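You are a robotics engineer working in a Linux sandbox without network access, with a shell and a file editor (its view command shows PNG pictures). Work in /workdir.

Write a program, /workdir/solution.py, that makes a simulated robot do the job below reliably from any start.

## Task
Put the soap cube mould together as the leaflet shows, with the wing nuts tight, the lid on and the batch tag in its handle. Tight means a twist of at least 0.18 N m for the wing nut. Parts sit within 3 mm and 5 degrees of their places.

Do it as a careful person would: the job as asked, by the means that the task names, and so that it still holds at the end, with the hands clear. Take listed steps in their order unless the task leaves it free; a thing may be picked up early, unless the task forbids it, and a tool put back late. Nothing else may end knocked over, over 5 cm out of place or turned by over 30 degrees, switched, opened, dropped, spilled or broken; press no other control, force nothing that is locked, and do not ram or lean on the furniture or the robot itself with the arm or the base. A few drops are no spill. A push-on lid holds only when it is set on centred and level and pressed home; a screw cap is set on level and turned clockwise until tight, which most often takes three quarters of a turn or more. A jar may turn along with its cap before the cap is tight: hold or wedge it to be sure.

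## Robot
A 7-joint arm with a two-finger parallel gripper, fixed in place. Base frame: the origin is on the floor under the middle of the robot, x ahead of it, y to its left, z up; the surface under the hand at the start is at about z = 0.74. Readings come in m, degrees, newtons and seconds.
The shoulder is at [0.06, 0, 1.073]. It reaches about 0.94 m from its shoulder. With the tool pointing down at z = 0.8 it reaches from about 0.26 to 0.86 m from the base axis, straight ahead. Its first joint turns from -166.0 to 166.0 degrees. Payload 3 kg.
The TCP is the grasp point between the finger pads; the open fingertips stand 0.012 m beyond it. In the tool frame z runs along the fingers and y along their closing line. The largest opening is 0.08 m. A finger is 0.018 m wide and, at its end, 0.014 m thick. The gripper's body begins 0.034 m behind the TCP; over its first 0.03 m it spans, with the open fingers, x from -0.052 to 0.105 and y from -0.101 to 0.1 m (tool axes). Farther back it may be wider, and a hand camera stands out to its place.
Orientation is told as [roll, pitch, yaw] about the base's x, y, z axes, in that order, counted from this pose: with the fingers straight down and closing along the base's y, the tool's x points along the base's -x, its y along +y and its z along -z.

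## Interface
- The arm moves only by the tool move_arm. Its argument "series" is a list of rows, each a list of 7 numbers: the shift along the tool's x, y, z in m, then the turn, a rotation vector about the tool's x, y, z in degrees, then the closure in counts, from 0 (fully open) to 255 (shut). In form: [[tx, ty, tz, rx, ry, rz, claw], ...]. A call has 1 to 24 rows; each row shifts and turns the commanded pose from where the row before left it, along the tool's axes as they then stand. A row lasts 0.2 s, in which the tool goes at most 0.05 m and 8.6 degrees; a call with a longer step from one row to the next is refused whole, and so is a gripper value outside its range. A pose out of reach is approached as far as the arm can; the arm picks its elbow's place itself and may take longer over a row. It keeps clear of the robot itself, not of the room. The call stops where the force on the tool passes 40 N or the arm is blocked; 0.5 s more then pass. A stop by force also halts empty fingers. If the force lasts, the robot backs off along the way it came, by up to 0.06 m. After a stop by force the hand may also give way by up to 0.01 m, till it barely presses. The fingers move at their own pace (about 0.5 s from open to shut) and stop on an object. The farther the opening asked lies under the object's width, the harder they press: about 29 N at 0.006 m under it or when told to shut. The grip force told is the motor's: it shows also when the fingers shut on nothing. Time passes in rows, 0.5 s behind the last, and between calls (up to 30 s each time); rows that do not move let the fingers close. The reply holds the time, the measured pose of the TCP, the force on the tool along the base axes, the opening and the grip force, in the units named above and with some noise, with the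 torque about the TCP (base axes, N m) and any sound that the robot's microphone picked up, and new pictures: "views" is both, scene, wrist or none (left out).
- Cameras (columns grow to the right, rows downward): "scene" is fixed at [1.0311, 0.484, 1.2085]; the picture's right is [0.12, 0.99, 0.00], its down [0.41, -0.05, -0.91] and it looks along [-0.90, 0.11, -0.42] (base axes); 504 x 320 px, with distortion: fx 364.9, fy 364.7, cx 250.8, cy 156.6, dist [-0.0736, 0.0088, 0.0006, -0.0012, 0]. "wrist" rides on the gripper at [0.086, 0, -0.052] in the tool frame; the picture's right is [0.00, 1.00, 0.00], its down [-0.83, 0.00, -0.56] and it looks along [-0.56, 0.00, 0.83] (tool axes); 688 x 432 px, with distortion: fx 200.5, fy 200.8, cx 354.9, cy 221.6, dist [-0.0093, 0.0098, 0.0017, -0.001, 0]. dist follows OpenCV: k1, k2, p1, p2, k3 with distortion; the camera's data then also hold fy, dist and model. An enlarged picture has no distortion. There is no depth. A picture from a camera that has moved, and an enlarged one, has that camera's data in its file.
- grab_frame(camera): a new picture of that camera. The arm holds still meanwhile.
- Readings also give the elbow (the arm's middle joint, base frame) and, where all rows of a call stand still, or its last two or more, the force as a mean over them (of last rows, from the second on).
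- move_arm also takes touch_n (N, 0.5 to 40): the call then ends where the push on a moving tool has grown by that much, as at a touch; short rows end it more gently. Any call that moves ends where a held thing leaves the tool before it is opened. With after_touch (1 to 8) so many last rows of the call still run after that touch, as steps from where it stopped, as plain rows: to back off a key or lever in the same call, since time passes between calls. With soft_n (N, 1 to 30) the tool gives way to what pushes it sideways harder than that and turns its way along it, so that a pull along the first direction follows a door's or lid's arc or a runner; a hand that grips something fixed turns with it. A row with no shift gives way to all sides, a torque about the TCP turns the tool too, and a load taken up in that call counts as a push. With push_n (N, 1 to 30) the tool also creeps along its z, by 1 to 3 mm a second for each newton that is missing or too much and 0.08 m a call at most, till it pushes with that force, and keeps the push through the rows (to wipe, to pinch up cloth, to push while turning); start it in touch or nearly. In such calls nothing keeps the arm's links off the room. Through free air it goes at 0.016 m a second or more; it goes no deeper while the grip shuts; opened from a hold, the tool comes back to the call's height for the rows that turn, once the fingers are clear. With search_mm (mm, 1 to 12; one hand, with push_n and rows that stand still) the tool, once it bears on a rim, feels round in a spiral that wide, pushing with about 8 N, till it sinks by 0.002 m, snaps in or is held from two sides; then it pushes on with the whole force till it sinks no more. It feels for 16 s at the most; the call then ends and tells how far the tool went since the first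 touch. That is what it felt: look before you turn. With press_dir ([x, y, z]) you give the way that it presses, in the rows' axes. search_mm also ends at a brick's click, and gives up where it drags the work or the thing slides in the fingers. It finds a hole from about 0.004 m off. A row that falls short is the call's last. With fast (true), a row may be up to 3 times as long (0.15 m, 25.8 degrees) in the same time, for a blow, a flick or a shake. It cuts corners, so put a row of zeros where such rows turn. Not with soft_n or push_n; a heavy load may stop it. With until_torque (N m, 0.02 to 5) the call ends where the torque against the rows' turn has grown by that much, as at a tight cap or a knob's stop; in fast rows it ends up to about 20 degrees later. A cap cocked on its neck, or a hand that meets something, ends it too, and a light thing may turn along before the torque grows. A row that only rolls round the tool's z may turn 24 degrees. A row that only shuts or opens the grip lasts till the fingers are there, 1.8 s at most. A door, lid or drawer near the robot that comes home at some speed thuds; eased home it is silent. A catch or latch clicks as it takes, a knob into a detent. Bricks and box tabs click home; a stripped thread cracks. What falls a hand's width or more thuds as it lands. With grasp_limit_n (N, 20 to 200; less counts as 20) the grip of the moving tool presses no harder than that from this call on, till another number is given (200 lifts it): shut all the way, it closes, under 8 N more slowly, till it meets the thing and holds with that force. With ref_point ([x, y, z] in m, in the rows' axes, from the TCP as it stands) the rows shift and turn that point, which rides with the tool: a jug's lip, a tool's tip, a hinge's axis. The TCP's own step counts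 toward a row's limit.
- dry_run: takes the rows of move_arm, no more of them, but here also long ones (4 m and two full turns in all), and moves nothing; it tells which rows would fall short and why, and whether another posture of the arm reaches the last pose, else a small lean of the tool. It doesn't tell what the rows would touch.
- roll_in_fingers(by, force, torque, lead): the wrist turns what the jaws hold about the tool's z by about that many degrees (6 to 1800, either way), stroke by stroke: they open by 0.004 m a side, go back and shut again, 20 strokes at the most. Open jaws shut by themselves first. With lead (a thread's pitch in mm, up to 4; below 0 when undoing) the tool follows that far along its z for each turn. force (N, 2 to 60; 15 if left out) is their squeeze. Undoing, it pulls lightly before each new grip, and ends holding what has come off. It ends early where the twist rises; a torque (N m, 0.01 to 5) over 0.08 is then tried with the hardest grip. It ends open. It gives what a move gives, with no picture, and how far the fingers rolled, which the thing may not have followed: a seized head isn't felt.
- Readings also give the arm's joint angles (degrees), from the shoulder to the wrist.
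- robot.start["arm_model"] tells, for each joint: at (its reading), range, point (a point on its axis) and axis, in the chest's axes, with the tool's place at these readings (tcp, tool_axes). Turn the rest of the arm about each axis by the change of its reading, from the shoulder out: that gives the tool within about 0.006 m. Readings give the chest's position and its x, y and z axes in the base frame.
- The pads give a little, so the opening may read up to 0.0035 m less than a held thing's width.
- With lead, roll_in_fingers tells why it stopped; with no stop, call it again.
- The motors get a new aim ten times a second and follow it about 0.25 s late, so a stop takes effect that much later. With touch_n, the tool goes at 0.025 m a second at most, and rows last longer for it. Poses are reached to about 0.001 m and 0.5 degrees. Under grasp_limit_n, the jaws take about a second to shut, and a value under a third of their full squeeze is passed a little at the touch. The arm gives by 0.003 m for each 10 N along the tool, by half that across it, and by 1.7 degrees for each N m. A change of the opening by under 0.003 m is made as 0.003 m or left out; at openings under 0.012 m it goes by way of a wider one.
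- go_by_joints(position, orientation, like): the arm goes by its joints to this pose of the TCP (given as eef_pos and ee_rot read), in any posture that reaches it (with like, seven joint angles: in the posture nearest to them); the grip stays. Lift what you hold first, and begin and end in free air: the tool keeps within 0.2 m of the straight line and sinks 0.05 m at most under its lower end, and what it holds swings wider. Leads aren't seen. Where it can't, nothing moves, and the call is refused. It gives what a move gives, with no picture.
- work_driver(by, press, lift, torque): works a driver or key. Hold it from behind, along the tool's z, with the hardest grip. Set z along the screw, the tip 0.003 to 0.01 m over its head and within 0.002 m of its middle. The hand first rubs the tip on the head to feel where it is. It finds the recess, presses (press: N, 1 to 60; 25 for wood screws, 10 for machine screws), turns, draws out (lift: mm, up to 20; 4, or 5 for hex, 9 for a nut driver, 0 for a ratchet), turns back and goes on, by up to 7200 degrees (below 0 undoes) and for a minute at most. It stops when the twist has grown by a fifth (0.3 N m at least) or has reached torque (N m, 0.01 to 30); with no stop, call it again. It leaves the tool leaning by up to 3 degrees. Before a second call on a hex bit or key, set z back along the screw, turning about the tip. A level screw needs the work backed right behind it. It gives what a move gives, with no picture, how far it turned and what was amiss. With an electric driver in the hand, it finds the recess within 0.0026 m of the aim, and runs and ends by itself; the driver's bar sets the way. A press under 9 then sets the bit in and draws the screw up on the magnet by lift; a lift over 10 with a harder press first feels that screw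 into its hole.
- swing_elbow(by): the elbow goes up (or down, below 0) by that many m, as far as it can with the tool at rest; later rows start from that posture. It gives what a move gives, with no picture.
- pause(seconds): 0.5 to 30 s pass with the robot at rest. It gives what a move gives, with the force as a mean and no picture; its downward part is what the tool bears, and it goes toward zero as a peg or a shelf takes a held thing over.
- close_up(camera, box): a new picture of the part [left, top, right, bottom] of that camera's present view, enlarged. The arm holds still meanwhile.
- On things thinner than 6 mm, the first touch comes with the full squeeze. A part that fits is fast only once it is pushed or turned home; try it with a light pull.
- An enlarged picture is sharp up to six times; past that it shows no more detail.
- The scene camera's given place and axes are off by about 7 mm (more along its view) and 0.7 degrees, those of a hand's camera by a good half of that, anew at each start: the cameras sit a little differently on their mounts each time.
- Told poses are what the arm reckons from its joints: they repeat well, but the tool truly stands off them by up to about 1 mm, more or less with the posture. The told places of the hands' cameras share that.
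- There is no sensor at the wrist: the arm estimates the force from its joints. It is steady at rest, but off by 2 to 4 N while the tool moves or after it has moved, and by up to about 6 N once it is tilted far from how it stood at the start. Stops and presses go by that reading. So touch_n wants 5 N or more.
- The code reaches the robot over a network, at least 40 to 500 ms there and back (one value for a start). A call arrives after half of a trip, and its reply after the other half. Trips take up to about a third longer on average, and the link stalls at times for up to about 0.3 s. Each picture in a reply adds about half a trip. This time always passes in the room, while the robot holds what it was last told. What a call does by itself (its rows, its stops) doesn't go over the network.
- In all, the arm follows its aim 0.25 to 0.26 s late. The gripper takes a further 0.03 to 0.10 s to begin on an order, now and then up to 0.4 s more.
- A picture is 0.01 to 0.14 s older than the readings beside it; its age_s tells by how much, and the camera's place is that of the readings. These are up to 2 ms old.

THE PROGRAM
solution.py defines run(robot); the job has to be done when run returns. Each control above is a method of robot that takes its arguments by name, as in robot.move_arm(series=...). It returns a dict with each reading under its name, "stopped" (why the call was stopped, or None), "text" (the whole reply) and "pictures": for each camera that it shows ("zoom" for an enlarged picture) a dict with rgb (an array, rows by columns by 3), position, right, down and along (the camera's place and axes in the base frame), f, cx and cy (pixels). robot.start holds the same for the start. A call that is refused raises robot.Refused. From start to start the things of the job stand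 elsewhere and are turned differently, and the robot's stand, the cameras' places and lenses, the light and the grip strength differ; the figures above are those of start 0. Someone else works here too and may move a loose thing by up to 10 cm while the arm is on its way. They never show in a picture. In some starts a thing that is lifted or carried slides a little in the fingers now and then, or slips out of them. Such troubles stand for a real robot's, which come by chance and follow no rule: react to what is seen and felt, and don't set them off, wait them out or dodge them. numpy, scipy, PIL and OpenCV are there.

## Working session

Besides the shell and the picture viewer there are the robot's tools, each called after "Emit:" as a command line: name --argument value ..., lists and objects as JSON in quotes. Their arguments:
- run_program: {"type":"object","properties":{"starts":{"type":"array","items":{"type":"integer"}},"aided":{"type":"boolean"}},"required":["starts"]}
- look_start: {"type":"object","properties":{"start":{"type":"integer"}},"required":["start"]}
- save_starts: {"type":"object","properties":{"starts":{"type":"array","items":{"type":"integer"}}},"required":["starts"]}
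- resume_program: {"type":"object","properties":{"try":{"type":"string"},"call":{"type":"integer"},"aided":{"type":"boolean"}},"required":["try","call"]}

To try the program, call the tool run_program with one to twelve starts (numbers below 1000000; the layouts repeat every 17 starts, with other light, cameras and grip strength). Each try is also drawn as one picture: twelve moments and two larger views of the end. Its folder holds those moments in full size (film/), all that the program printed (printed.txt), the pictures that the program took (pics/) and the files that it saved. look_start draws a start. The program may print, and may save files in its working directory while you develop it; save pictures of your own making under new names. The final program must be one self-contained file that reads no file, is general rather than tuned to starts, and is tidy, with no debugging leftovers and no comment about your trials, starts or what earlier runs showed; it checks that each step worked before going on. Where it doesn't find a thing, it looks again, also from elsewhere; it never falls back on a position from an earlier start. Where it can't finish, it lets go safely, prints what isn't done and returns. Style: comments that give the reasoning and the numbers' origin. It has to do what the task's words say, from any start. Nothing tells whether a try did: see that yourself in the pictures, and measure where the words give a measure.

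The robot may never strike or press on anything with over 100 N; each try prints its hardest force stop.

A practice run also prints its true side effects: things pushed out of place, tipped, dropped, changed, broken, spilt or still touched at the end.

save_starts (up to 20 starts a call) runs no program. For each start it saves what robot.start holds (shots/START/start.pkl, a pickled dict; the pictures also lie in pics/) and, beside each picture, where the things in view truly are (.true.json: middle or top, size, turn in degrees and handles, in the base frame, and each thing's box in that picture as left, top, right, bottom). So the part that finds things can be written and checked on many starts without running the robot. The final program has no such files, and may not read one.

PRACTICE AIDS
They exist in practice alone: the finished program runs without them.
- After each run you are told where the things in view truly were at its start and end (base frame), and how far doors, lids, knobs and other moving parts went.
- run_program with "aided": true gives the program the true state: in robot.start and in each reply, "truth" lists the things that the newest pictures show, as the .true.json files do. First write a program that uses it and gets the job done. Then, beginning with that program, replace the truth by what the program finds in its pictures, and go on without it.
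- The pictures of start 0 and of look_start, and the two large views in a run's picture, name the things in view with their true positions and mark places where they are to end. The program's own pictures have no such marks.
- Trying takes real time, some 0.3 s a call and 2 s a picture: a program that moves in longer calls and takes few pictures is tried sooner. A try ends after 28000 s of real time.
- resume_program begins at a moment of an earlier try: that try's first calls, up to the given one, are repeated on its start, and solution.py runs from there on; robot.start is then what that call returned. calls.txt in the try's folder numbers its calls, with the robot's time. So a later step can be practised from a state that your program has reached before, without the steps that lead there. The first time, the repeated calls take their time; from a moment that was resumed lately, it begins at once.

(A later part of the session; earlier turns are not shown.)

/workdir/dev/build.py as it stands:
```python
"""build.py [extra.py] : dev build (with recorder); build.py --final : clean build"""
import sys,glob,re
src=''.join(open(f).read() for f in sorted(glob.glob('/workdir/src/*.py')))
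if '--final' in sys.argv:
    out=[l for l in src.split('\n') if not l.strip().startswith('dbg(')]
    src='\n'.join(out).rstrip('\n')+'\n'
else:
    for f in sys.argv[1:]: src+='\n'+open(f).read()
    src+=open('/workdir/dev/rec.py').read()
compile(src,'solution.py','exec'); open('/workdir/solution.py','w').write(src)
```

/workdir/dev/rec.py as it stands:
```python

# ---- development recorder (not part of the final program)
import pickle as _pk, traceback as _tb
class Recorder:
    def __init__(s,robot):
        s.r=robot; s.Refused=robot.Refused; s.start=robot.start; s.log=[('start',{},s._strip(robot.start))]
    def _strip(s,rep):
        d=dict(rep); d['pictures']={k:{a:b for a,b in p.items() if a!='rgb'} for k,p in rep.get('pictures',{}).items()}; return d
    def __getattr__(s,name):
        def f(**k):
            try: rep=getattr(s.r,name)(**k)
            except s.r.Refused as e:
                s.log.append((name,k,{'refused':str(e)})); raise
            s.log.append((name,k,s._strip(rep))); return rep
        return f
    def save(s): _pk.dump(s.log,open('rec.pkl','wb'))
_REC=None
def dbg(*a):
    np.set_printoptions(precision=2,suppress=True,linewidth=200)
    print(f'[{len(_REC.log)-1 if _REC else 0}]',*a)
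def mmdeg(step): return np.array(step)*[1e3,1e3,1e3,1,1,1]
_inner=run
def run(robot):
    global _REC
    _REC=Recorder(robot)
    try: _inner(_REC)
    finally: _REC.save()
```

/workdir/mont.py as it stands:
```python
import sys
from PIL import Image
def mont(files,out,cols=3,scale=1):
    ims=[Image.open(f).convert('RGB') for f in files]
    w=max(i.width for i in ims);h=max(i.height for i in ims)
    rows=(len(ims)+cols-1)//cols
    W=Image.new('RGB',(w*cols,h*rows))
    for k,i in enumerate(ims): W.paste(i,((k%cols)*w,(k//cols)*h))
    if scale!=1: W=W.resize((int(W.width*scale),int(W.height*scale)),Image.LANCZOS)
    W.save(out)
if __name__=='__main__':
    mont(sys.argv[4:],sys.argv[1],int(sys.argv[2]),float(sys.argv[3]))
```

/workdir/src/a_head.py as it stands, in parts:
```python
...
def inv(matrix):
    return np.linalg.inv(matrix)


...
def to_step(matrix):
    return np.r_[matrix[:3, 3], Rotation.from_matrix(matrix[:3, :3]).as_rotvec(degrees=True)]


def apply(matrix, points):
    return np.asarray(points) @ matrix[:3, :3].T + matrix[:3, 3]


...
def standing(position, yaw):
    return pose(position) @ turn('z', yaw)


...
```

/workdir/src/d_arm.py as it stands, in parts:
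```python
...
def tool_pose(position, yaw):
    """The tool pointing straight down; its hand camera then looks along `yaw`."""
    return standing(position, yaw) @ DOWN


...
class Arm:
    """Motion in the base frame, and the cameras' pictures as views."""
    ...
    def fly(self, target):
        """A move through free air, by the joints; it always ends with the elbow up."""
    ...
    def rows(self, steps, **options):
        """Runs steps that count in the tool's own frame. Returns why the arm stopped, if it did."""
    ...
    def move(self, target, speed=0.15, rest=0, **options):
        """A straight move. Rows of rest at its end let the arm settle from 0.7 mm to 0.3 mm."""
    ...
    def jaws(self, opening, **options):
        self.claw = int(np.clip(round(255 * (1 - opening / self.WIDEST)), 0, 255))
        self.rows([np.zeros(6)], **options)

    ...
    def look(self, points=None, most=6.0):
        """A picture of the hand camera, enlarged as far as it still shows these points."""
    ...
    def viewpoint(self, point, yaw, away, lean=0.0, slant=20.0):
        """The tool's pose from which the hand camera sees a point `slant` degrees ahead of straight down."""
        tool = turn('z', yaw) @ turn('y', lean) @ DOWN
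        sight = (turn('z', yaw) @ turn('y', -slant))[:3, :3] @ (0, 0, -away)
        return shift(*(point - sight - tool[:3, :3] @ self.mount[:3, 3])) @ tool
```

Emit:
run_program --starts '[9,16]' --aided true

```text
start 9: the program ran to its end; ended at 51 s after 41 calls; force stops 0; side effects: none; picture: runs/007_start9/film.png
truly, at the start (base frame, m): cube mould base middle [0.411, 0.601, 0.793], turned -45.0 degrees; long mould wall middle [0.139, 0.724, 0.774], turned -45.0 degrees; short mould wall middle [0.617, 0.304, 0.774], turned -135.0 degrees; long divider middle [0.677, 0.449, 0.771], turned -45.0 degrees; clamp bar middle [0.316, 0.505, 0.762], turned 45.0 degrees; long mould wall middle [0.1, 0.685, 0.774], turned 135.0 degrees; short mould wall middle [0.649, 0.272, 0.774], turned 45.0 degrees; long divider middle [0.647, 0.419, 0.771], turned -45.0 degrees; clamp bar middle [0.272, 0.461, 0.762], turned 45.0 degrees; short divider middle [0.496, 0.424, 0.771], turned 45.0 degrees; short divider middle [0.525, 0.395, 0.771], turned 45.0 degrees; short divider middle [0.554, 0.366, 0.771], turned 45.0 degrees; short divider middle [0.583, 0.337, 0.771], turned 45.0 degrees; mould lid middle [0.237, 0.827, 0.767], turned -47.0 degrees; batch tag middle [0.546, 0.212, 0.774], turned -45.0 degrees; wing nut middle [0.165, 0.527, 0.758], turned -106.0 degrees
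truly, at the end (base frame, m): cube mould base middle [0.411, 0.601, 0.793], turned -45.0 degrees; long mould wall middle [0.139, 0.724, 0.774], turned -45.0 degrees; short mould wall middle [0.617, 0.304, 0.774], turned -135.0 degrees; long divider middle [0.677, 0.449, 0.771], turned -45.0 degrees; clamp bar middle [0.316, 0.505, 0.762], turned 45.0 degrees; long mould wall middle [0.1, 0.685, 0.774], turned 135.0 degrees; short mould wall middle [0.649, 0.272, 0.774], turned 45.0 degrees; long divider middle [0.647, 0.419, 0.771], turned -45.0 degrees; clamp bar middle [0.272, 0.461, 0.762], turned 45.0 degrees; short divider middle [0.496, 0.424, 0.771], turned 45.0 degrees; short divider middle [0.525, 0.395, 0.771], turned 45.0 degrees; short divider middle [0.554, 0.366, 0.771], turned 45.0 degrees; short divider middle [0.583, 0.337, 0.771], turned 45.0 degrees; mould lid middle [0.237, 0.827, 0.767], turned -47.0 degrees; batch tag middle [0.546, 0.212, 0.774], turned -45.0 degrees; wing nut middle [0.165, 0.527, 0.758], turned -106.0 degrees
X (-0.32, -0.08, 0) 180 go_by_joints was refused: it found no way there; nothing moved
X (-0.32, -0.08, 0) 90 go_by_joints was refused: it found no way there; nothing moved

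start 16: the program ran to its end; ended at 52 s after 41 calls; force stops 0; side effects: none; picture: runs/007_start16/film.png
truly, at the start (base frame, m): cube mould base middle [0.215, 0.67, 0.793], turned 0.0 degrees; long mould wall middle [-0.151, 0.554, 0.774], turned -3.0 degrees; short mould wall middle [0.57, 0.605, 0.774], turned -90.0 degrees; long divider middle [0.51, 0.75, 0.771], turned 0.0 degrees; clamp bar middle [0.215, 0.535, 0.762], turned 90.0 degrees; long mould wall middle [-0.149, 0.477, 0.774], turned -10.0 degrees; short mould wall middle [0.615, 0.605, 0.774], turned 90.0 degrees; long divider middle [0.51, 0.708, 0.771], turned 0.0 degrees; clamp bar middle [0.215, 0.473, 0.762], turned 90.0 degrees; short divider middle [0.4, 0.605, 0.771], turned 90.0 degrees; short divider middle [0.441, 0.605, 0.771], turned 90.0 degrees; short divider middle [0.482, 0.605, 0.771], turned 90.0 degrees; short divider middle [0.523, 0.605, 0.771], turned 90.0 degrees; mould lid middle [-0.14, 0.731, 0.767], turned -53.0 degrees; batch tag middle [0.585, 0.49, 0.774], turned 0.0 degrees; wing nut middle [0.641, 0.42, 0.747], turned 5.0 degrees
truly, at the end (base frame, m): cube mould base middle [0.215, 0.67, 0.793], turned 0.0 degrees; long mould wall middle [-0.151, 0.554, 0.774], turned -3.0 degrees; short mould wall middle [0.57, 0.605, 0.774], turned -90.0 degrees; long divider middle [0.51, 0.75, 0.771], turned 0.0 degrees; clamp bar middle [0.215, 0.535, 0.762], turned 90.0 degrees; long mould wall middle [-0.149, 0.477, 0.774], turned -10.0 degrees; short mould wall middle [0.615, 0.605, 0.774], turned 90.0 degrees; long divider middle [0.51, 0.708, 0.771], turned 0.0 degrees; clamp bar middle [0.215, 0.473, 0.762], turned 90.0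 degrees; short divider middle [0.4, 0.605, 0.771], turned 90.0 degrees; short divider middle [0.441, 0.605, 0.771], turned 90.0 degrees; short divider middle [0.482, 0.605, 0.771], turned 90.0 degrees; short divider middle [0.523, 0.605, 0.771], turned 90.0 degrees; mould lid middle [-0.14, 0.731, 0.767], turned -53.0 degrees; batch tag middle [0.585, 0.49, 0.774], turned 0.0 degrees; wing nut middle [0.641, 0.42, 0.747], turned 5.0 degrees
X (0.32, -0.08, 0) 90 go_by_joints was refused: it found no way there; nothing moved
X (0.32, -0.08, 0) 0 go_by_joints was refused: it found no way there; nothing moved
```

```bash
cd /workdir; ls runs; python3 mont.py m1.png 4 .62 runs/*_start16/pics/*zoom.png; df -h . | tail -1
```

```text
002_start1
003_start11
004_start11
005_start0
006_start0
007_start16
007_start9
/dev/vda        252G  1.5G   80G   2% /
```

View /workdir/m1.png

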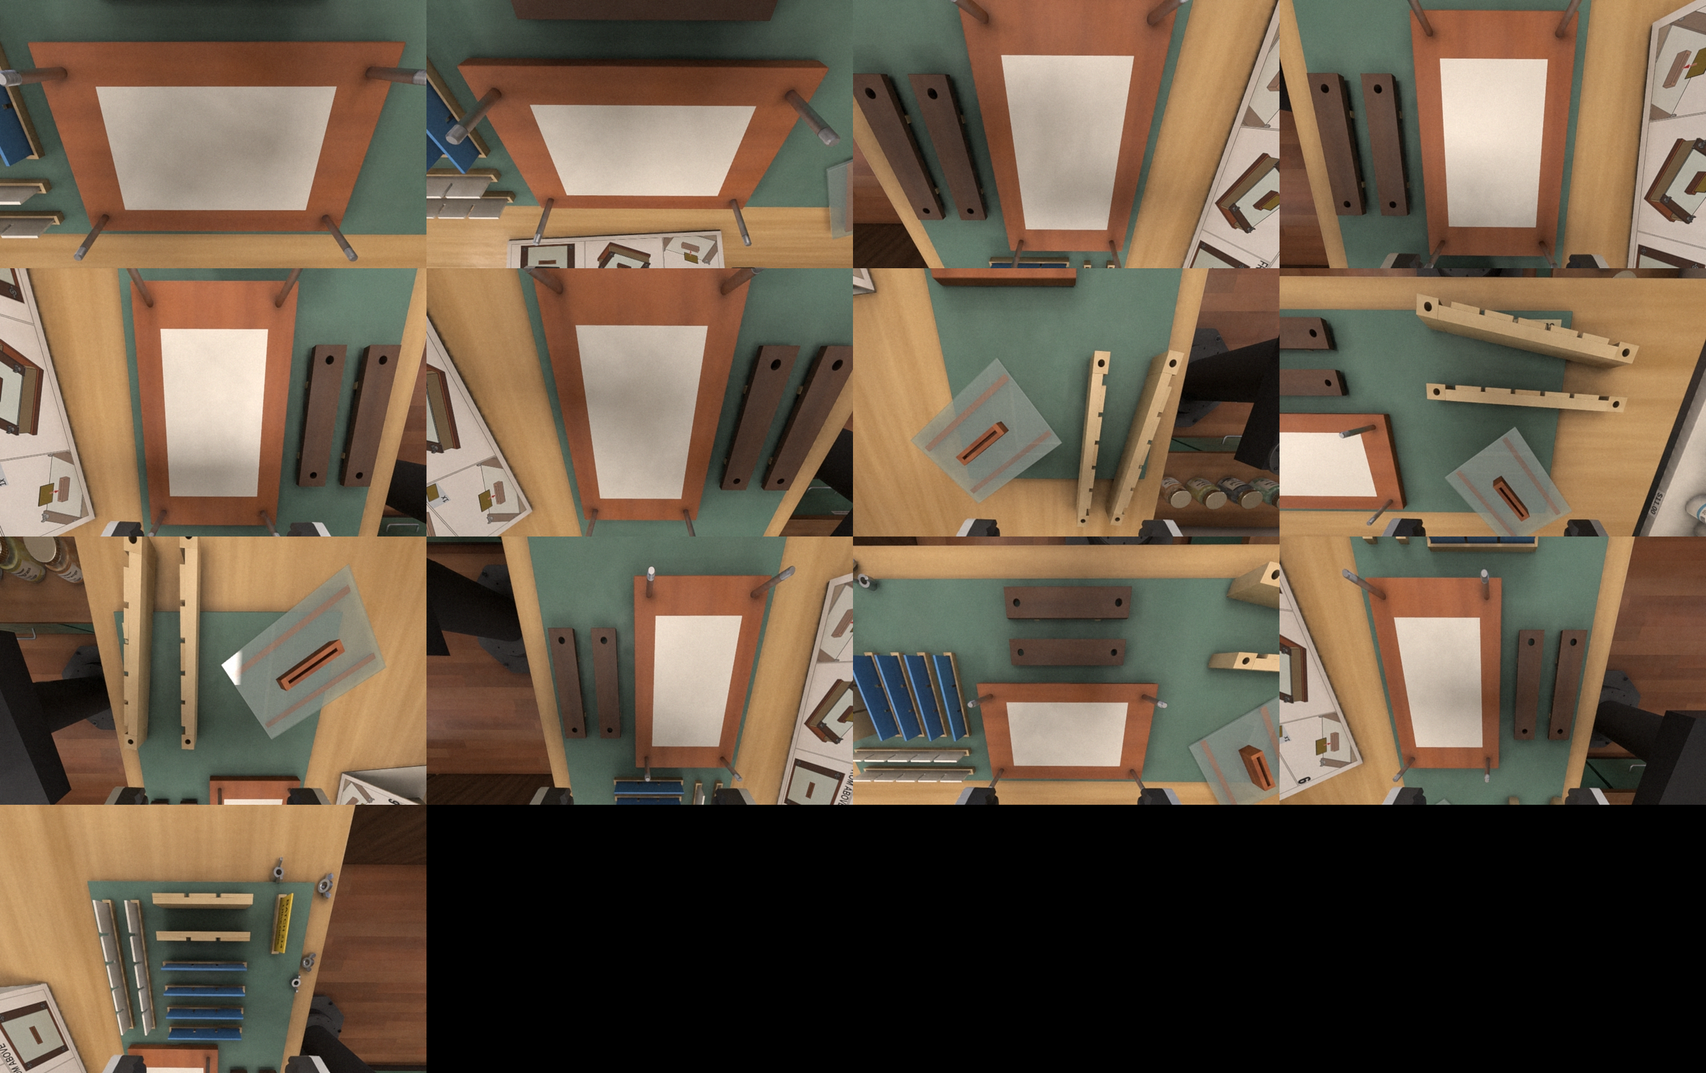

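```bash
cd /workdir; cat > dev/reach.py <<'EOF'
from dv import *
print('start base  | r from shoulder axis: farwall, studs(+x,-x far), ld1 mid/nearend, ld2 mid/nearend, sw2 mid, sd4, tag, lid, lw')
for s in range(17):
    th={}
    for c in ('scene','wrist'):
        for t in json.load(open(f'shots/{s}/pics/000_{c}.true.json'))['things']: th[(t['name'],tuple(t['centre']))]=t
    g=lambda n:[t for k,t in th.items() if k[0]==n]
    b=g('cube mould base')[0]; M=standing((*b['centre'][:2],.769),b['yaw'])
    r=lambda x,y: round(float(np.linalg.norm(apply(M,(x,y,0))[:2]-(.06,0))),3)
    rr=lambda t: round(float(np.linalg.norm(np.array(t['centre'][:2])-(.06,0))),3)
    print(s,b['centre'][:2],b['yaw'],'|',r(0,.07),'studs',r(.125,.07),r(-.125,.07),'ld1',r(.295,.038),r(.205,.038),'ld2',r(.295,.08),r(.205,.08),'sw',r(.355,-.065),r(.4,-.065),'sd',r(.308,-.065),'tag',r(.37,-.18),'lid',rr(g('mould lid')[0]),g('mould lid')[0]['yaw'],'lw',[rr(t) for t in g('long mould wall')])
EOF
python3 dev/reach.py
```

```text
start base  | r from shoulder axis: farwall, studs(+x,-x far), ld1 mid/nearend, ld2 mid/nearend, sw2 mid, sd4, tag, lid, lw
0 [0.165, 0.67] 0.0 | 0.747 studs 0.775 0.74 ld1 0.813 0.773 ld2 0.85 0.812 sw 0.76 0.788 sd 0.733 tag 0.682 lid 0.754 18.0 lw [0.591, 0.539]
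1 [0.16, 0.622] 0.0 | 0.699 studs 0.728 0.692 ld1 0.769 0.727 ld2 0.805 0.765 sw 0.719 0.748 sd 0.69 tag 0.645 lid 0.711 -8.0 lw [0.563, 0.444]
2 [0.185, 0.721] -1.0 | 0.801 studs 0.828 0.793 ld1 0.863 0.825 ld2 0.9 0.864 sw 0.807 0.834 sd 0.781 tag 0.726 lid 0.765 -1.0 lw [0.643, 0.615]
3 [0.116, 0.678] -1.0 | 0.75 studs 0.768 0.753 ld1 0.793 0.759 ld2 0.831 0.799 sw 0.732 0.758 sd 0.708 tag 0.648 lid 0.76 -179.0 lw [0.622, 0.541]
4 [0.118, 0.616] -1.0 | 0.689 studs 0.708 0.691 ld1 0.739 0.702 ld2 0.776 0.741 sw 0.683 0.71 sd 0.656 tag 0.604 lid 0.736 10.0 lw [0.563, 0.562]
5 [0.143, 0.619] 1.0 | 0.694 studs 0.721 0.688 ld1 0.762 0.72 ld2 0.799 0.759 sw 0.712 0.741 sd 0.683 tag 0.638 lid 0.666 1.0 lw [0.58, 0.494]
6 [0.165, 0.72] 0.0 | 0.797 studs 0.823 0.79 ld1 0.857 0.819 ld2 0.894 0.858 sw 0.8 0.827 sd 0.774 tag 0.719 lid 0.769 176.0 lw [0.674, 0.568]
7 [0.145, 0.729] -2.0 | 0.804 studs 0.822 0.804 ld1 0.847 0.814 ld2 0.886 0.854 sw 0.785 0.81 sd 0.761 tag 0.699 lid 0.817 -94.0 lw [0.665, 0.614]
8 [0.1, 0.706] 0.0 | 0.777 studs 0.793 0.781 ld1 0.816 0.783 ld2 0.854 0.823 sw 0.753 0.777 sd 0.729 tag 0.667 lid 0.79 90.0 lw [0.646, 0.542]
9 [0.411, 0.601] -45.0 | 0.764 studs 0.745 0.802 ld1 0.721 0.712 ld2 0.762 0.754 sw 0.634 0.648 sd 0.622 tag 0.53 lid 0.846 -47.0 lw [0.728, 0.686]
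10 [0.155, 0.721] 0.0 | 0.797 studs 0.821 0.792 ld1 0.853 0.816 ld2 0.891 0.855 sw 0.796 0.822 sd 0.77 tag 0.713 lid 0.808 107.0 lw [0.642, 0.571]
11 [0.2, 0.614] 0.0 | 0.698 studs 0.734 0.684 ld1 0.784 0.738 ld2 0.819 0.775 sw 0.739 0.77 sd 0.709 tag 0.67 lid 0.699 -92.0 lw [0.526, 0.473]
12 [0.215, 0.62] 0.0 | 0.707 studs 0.745 0.691 ld1 0.797 0.75 ld2 0.832 0.787 sw 0.754 0.785 sd 0.723 tag 0.685 lid 0.683 -158.0 lw [0.53, 0.47]
13 [0.165, 0.72] 0.0 | 0.797 studs 0.823 0.79 ld1 0.857 0.819 ld2 0.894 0.858 sw 0.8 0.827 sd 0.774 tag 0.719 lid 0.76 -9.0 lw [0.639, 0.589]
14 [0.165, 0.72] 0.0 | 0.797 studs 0.823 0.79 ld1 0.857 0.819 ld2 0.894 0.858 sw 0.8 0.827 sd 0.774 tag 0.719 lid 0.815 131.0 lw [0.639, 0.587]
15 [0.107, 0.63] 0.0 | 0.702 studs 0.721 0.704 ld1 0.75 0.714 ld2 0.788 0.753 sw 0.693 0.72 sd 0.667 tag 0.614 lid 0.786 -48.0 lw [0.632, 0.525]
16 [0.215, 0.67] 0.0 | 0.756 studs 0.791 0.741 ld1 0.839 0.794 ld2 0.875 0.832 sw 0.791 0.821 sd 0.762 tag 0.718 lid 0.758 -53.0 lw [0.593, 0.521]
```

```bash
cd /workdir; cat > dev/x_t.py <<'EOF'
def run(robot):
    arm=Arm(robot)
    M=standing((.165,.72,0),0)
    def tp(x,y,z,yaw): return tool_pose(apply(M,(x,y,z)),yaw)
    def rep(n,T): dbg(n,mmdeg(to_step(inv(T)@arm.tool)),arm.force,arm.torque,arm.joints,arm.reply['stopped'],arm.reply['t'])
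    # reach
    for r in (.785,.795,.80,.803,.806):
        y=np.sqrt(r*r-.105**2)-.72
        try: T=tp(0,y,.90,180); arm.fly(T); rep(f'fly {r}',T)
        except Trouble as e: dbg(r,e); arm.move(T,.05); rep('move',T)
        for z in (.885,.85,.82,.9): T=tp(0,y,z,180); arm.move(T,.04); rep(f'  z{z}',T)
    arm.fly(tp(-.165,0,.92,90)); arm.jaws(0.0)
    arm.move(tp(-.165,0,.771,90),touch_n=8); rep('down',arm.aim)
    arm.move(tp(-.150,0,.771,90),.01,touch_n=25); rep('push base',tp(-.15,0,.771,90))
    arm.move(tp(-.165,0,.771,90)); arm.move(tp(-.165,0,.92,90))
    arm.fly(tp(.37,-.205,.92,90)); arm.move(tp(.37,-.205,.765,90),touch_n=8); rep('down',arm.aim)
    arm.move(tp(.37,-.188,.765,90),.01,touch_n=15); rep('push rack',tp(.37,-.188,.765,90))
    arm.move(tp(.37,-.205,.765,90)); arm.move(tp(.37,-.205,.92,90)); arm.jaws(.08)
    P=apply(M,(.2,.06,.76))
    arm.fly(arm.viewpoint(P,20,.2,-10,35)); arm.rows([np.zeros(6)]); arm.look(P+np.array([(-.03,-.04,0),(.03,.04,0)]))
    P=apply(M,(.185,-.02,.76))
    arm.fly(arm.viewpoint(P,90,.2,10,0)); arm.rows([np.zeros(6)]); arm.look(P+np.array([(-.02,-.02,0),(.02,.02,0)]))
    P=apply(M,(0.1,-.1,.755))
    arm.fly(arm.viewpoint(P,90,.22,-25,62)); arm.rows([np.zeros(6)]); arm.look(P+np.array([(-.05,-.02,0),(.05,.02,0)]))
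EOF
python3 dev/build.py dev/x_t.py
```

```text
(no output)
```

Emit:
run_program --starts '[14]' --aided true

```text
start 14: the program crashed; ended at 88 s after 41 calls; force stops 0; side effects: none; picture: runs/008_start14/film.png
truly, at the start (base frame, m): cube mould base middle [0.165, 0.72, 0.793], turned 0.0 degrees; long mould wall middle [-0.115, 0.615, 0.774], turned 0.0 degrees; short mould wall middle [0.52, 0.655, 0.774], turned -90.0 degrees; long divider middle [0.46, 0.8, 0.771], turned 0.0 degrees; clamp bar middle [0.165, 0.585, 0.762], turned 90.0 degrees; long mould wall middle [-0.115, 0.56, 0.774], turned 180.0 degrees; short mould wall middle [0.565, 0.655, 0.774], turned 90.0 degrees; long divider middle [0.46, 0.758, 0.771], turned 0.0 degrees; clamp bar middle [0.165, 0.523, 0.762], turned 90.0 degrees; short divider middle [0.35, 0.655, 0.771], turned 90.0 degrees; short divider middle [0.391, 0.655, 0.771], turned 90.0 degrees; short divider middle [0.432, 0.655, 0.771], turned 90.0 degrees; short divider middle [0.473, 0.655, 0.771], turned 90.0 degrees; mould lid middle [-0.19, 0.776, 0.767], turned 131.0 degrees; batch tag middle [0.535, 0.54, 0.774], turned 0.0 degrees; wing nut middle [0.3, 0.545, 0.758], turned 90.0 degrees
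truly, at the end (base frame, m): cube mould base middle [0.17, 0.72, 0.793], turned 0.0 degrees; long mould wall middle [-0.115, 0.615, 0.774], turned 0.0 degrees; short mould wall middle [0.52, 0.655, 0.774], turned -90.0 degrees; long divider middle [0.46, 0.8, 0.771], turned 0.0 degrees; clamp bar middle [0.165, 0.585, 0.762], turned 90.0 degrees; long mould wall middle [-0.115, 0.56, 0.774], turned 180.0 degrees; short mould wall middle [0.565, 0.655, 0.774], turned 90.0 degrees; long divider middle [0.46, 0.758, 0.771], turned 0.0 degrees; clamp bar middle [0.165, 0.523, 0.762], turned 90.0 degrees; short divider middle [0.35, 0.655, 0.771], turned 90.0 degrees; short divider middle [0.391, 0.655, 0.771], turned 90.0 degrees; short divider middle [0.432, 0.655, 0.771], turned 90.0 degrees; short divider middle [0.473, 0.655, 0.771], turned 90.0 degrees; mould lid middle [-0.19, 0.776, 0.767], turned 131.0 degrees; batch tag middle [0.535, 0.54, 0.774], turned 0.0 degrees; wing nut middle [0.3, 0.545, 0.758], turned 90.0 degrees
 80.4  74.5   5.8  35.2  -5.6  70.7 -96. ] None 36.2
[20]   z0.9 [-0.4   0.21  0.3  -0.2  -0.3   0.2 ] [-0.3  0.7 -0.3] [-0.03  0.25 -0.23] [ 80.   67.1   6.5  37.2  -5.9  76.2 -95.9] None 39.2
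[21] fly 0.806 [ 0.3   0.53 -0.2  -0.1  -0.3   0.2 ] [-0.9 -0.1  0.3] [ 0.08  0.21 -0.17] [ 83.6  70.6  -3.6  30.6   3.7  79.1 -98.2] None 40.4
[22]   z0.885 [ 0.5   0.13  0.4  -0.2  -0.3   0.2 ] [-0.4  0.6  0.1] [-0.03  0.25 -0.13] [ 83.5  72.1  -3.4  30.1   3.5  78.1 -98.1] None 41.9
[23]   z0.85 [ 0.1  -0.07 -0.3  -0.2  -0.3   0.2 ] [0.2 0.3 0.4] [ 0.02  0.24 -0.11] [ 83.4  74.7  -3.1  30.3   3.3  75.2 -98.1] None 43.7
[24]   z0.82 [-0.1   0.13  0.3   0.   -0.2   0.2 ] [-1.1  0.8  0.8] [-0.12  0.23 -0.13] [ 83.2  78.8  -2.7  27.2   3.   74.  -98. ] None 45.5
[25]   z0.9 [ 0.    0.33  0.3  -0.2  -0.2   0.2 ] [-0.9 -0.3  0.4] [ 0.08  0.21 -0.1 ] [ 83.5  71.2  -3.5  29.5   3.6  79.6 -98.1] None 48.4
[28] down [-0.2 -0.3 -0.1  0.1 -0.1  0.1] [-0.3 -1.6  0.7] [ 0.17  0.21 -0.13] [92.9 54.2  2.4 80.8 -2.9 44.9  6.5] None 60.0
[29] push base [ 0.2  3.3 -0.3 -0.1 -0.1 -0. ] [-6.1 -0.7  0.8] [ 0.04  0.19 -0.22] [91.8 53.9  2.6 81.3 -2.9 44.7  5.3] None 62.4
[33] down [-0.3 -0.2 -0.2  0.1 -0.1  0.1] [-0.4  0.8  0.4] [-0.2   0.31  0.01] [ 45.9  51.2   1.7  87.7  -2.   41.  -41.4] None 76.3
[34] push rack [ 6.4 -0.5 -0.2 -0.   0.2  0.1] [-1.7 -1.4  1.5] [ 0.08  0.16 -0.04] [ 46.5  52.6   1.7  84.9  -2.2  42.7 -40.8] stopped in row 9: the force on the tool changed by as much as was asked; the commanded pose now lies on the row's line, as far along as the tool got 78.9
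Traceback (most recent call last):
  File "solution.py", line 668, in run
    try: _inner(_REC)
         ~~~~~~^^^^^^
  File "solution.py", line 640, in run
    arm.fly(arm.viewpoint(P,90,.2,10,0)); arm.rows([np.zeros(6)]); arm.look(P+np.array([(-.02,-.02,0),(.02,.02,0)]))
    ~~~~~~~^^^^^^^^^^^^^^^^^^^^^^^^^^^^^
  File "solution.py", line 561, in fly
    reply = self.call('go_by_joints', position=target[:3, 3].tolist(), orientation=orientation.tolist(),
  File "solution.py", line 543, in call
    raise Trouble(f'{control} was refused: {refusal}') from None
<run_path>.Trouble: go_by_joints was refused: it found no way there; nothing moved
```

```bash
cd /workdir; head -22 runs/008*/printed.txt | cut -c1-200; python3 mont.py m1.png 2 1 runs/008*/pics/*zoom.png
```

```text
[1] fly 0.785 [-0.3   0.05  0.   -0.2  -0.3   0.1 ] [0.7 0.1 0.4] [ 0.09  0.32 -0.02] [ 79.9  57.5   4.5  54.5  -3.8  68.4 -96.2] None 5.5
[2]   z0.885 [-0.3   0.25  0.1  -0.2  -0.3   0.2 ] [-0.9  0.2  0.7] [-0.08  0.06 -0.04] [ 79.8  58.4   4.6  55.   -4.   67.  -96.1] None 6.7
[3]   z0.85 [ 0.5   0.25 -0.5  -0.2  -0.3   0.2 ] [-0.6  0.6  0.4] [-0.04  0.11 -0.13] [ 81.1  61.2   2.1  55.1  -1.8  64.  -96.9] None 8.5
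[4]   z0.82 [ 0.6   0.05 -0.1  -0.2  -0.3   0.2 ] [-0.6  0.6  1.1] [-0.14  0.1  -0.06] [ 80.9  64.2   2.4  54.   -2.2  62.  -96.8] None 10.1
[5]   z0.9 [ 0.1   0.45 -0.8  -0.1  -0.3   0.2 ] [-1.5  0.8 -0.5] [-0.03  0.07 -0.04] [ 80.5  57.2   3.3  54.7  -2.7  68.3 -96.5] None 13.1
[6] fly 0.795 [-0.1   0.34 -0.1  -0.2  -0.3   0.2 ] [-0.5  0.  -0.3] [-0.06  0.11 -0.02] [ 80.8  61.6   3.3  47.   -2.8  71.7 -96.6] None 14.3
[7]   z0.885 [ 0.    0.44  0.2  -0.2  -0.3   0.2 ] [-0.6  0.4  0.9] [-0.07  0.1  -0.03] [ 80.7  62.5   3.4  47.5  -3.   70.3 -96.5] None 15.4
[8]   z0.85 [ 0.1   0.64 -0.1  -0.2  -0.3   0.2 ] [-0.5  0.   0.1] [ 0.02  0.17 -0.04] [ 80.6  65.3   3.6  47.7  -3.3  67.4 -96.4] None 17.2
[9]   z0.82 [ 0.4  -0.16 -0.4  -0.2  -0.3   0.2 ] [ 0.1 -0.4  0.3] [-0.01  0.21 -0.06] [ 80.6  68.6   3.8  46.1  -3.6  65.7 -96.4] None 18.8
[10]   z0.9 [ 0.    0.14  0.2  -0.2  -0.3   0.2 ] [ 0.6 -0.5  0.7] [ 0.04  0.31 -0.14] [ 80.2  61.7   4.6  46.7  -4.   71.9 -96.2] None 21.8
[11] fly 0.8 [ 0.3  -0.12  1.   -0.2  -0.3   0.2 ] [0.1 1.5 0.2] [ 0.01  0.23 -0.05] [ 80.5  65.    4.6  41.   -4.   74.4 -96.3] None 23.0
[12]   z0.885 [ 0.2  -0.32  0.1  -0.2  -0.3   0.2 ] [-1.1 -0.3  0.8] [-0.02  0.17 -0.19] [ 80.4  65.7   4.6  41.7  -4.2  72.9 -96.2] None 24.2
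[13]   z0.85 [ 0.2  -0.32  0.2  -0.2  -0.3   0.2 ] [-0.8 -0.2  0. ] [ 0.06  0.28 -0.06] [ 80.4  68.4   4.8  42.   -4.5  69.9 -96.1] None 25.9
[14]   z0.82 [ 0.1   0.28  0.4  -0.2  -0.3   0.2 ] [0.5 0.7 1.3] [-0.12  0.37 -0.13] [ 80.4  71.6   4.9  40.6  -4.7  68.2 -96.1] None 27.5
[15]   z0.9 [ 0.1  -0.12 -0.4  -0.2  -0.3   0.2 ] [-0.2  0.4  0.3] [-0.01  0.24 -0.22] [ 80.1  64.8   5.6  41.1  -5.   74.5 -96. ] None 30.5
[16] fly 0.803 [ 0.   -0.09 -0.3  -0.2  -0.3   0.2 ] [-0.7  0.2  0.1] [-0.02  0.08 -0.11] [ 80.4  67.2   5.6  36.8  -5.   76.3 -96.1] None 31.6
[17]   z0.885 [-0.1  -0.09 -0.3  -0.2  -0.3   0.2 ] [-0.3  1.3  0.2] [ 0.02  0.29 -0.07] [ 80.3  67.9   5.6  37.8  -5.2  74.7 -96. ] None 32.9
[18]   z0.85 [ 0.2   0.41 -0.2  -0.2  -0.3   0.2 ] [-1.6 -0.4  0.3] [ 0.02  0.09 -0.12] [ 80.2  70.3   5.7  38.5  -5.5  71.6 -96. ] None 34.6
[19]   z0.82 [ 0.2  -0.09  0.1  -0.2  -0.3   0.2 ] [-0.5  1.1  0.1] [-0.09  0.2  -0.18] [ 80.4  74.5   5.8  35.2  -5.6  70.7 -96. ] None 36.2
[20]   z0.9 [-0.4   0.21  0.3  -0.2  -0.3   0.2 ] [-0.3  0.7 -0.3] [-0.03  0.25 -0.23] [ 80.   67.1   6.5  37.2  -5.9  76.2 -95.9] None 39.2
[21] fly 0.806 [ 0.3   0.53 -0.2  -0.1  -0.3   0.2 ] [-0.9 -0.1  0.3] [ 0.08  0.21 -0.17] [ 83.6  70.6  -3.6  30.6   3.7  79.1 -98.2] None 40.4
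[22]   z0.885 [ 0.5   0.13  0.4  -0.2  -0.3   0.2 ] [-0.4  0.6  0.1] [-0.03  0.25 -0.13] [ 83.5  72.1  -3.4  30.1   3.5  78.1 -98.1] None 41.9
```

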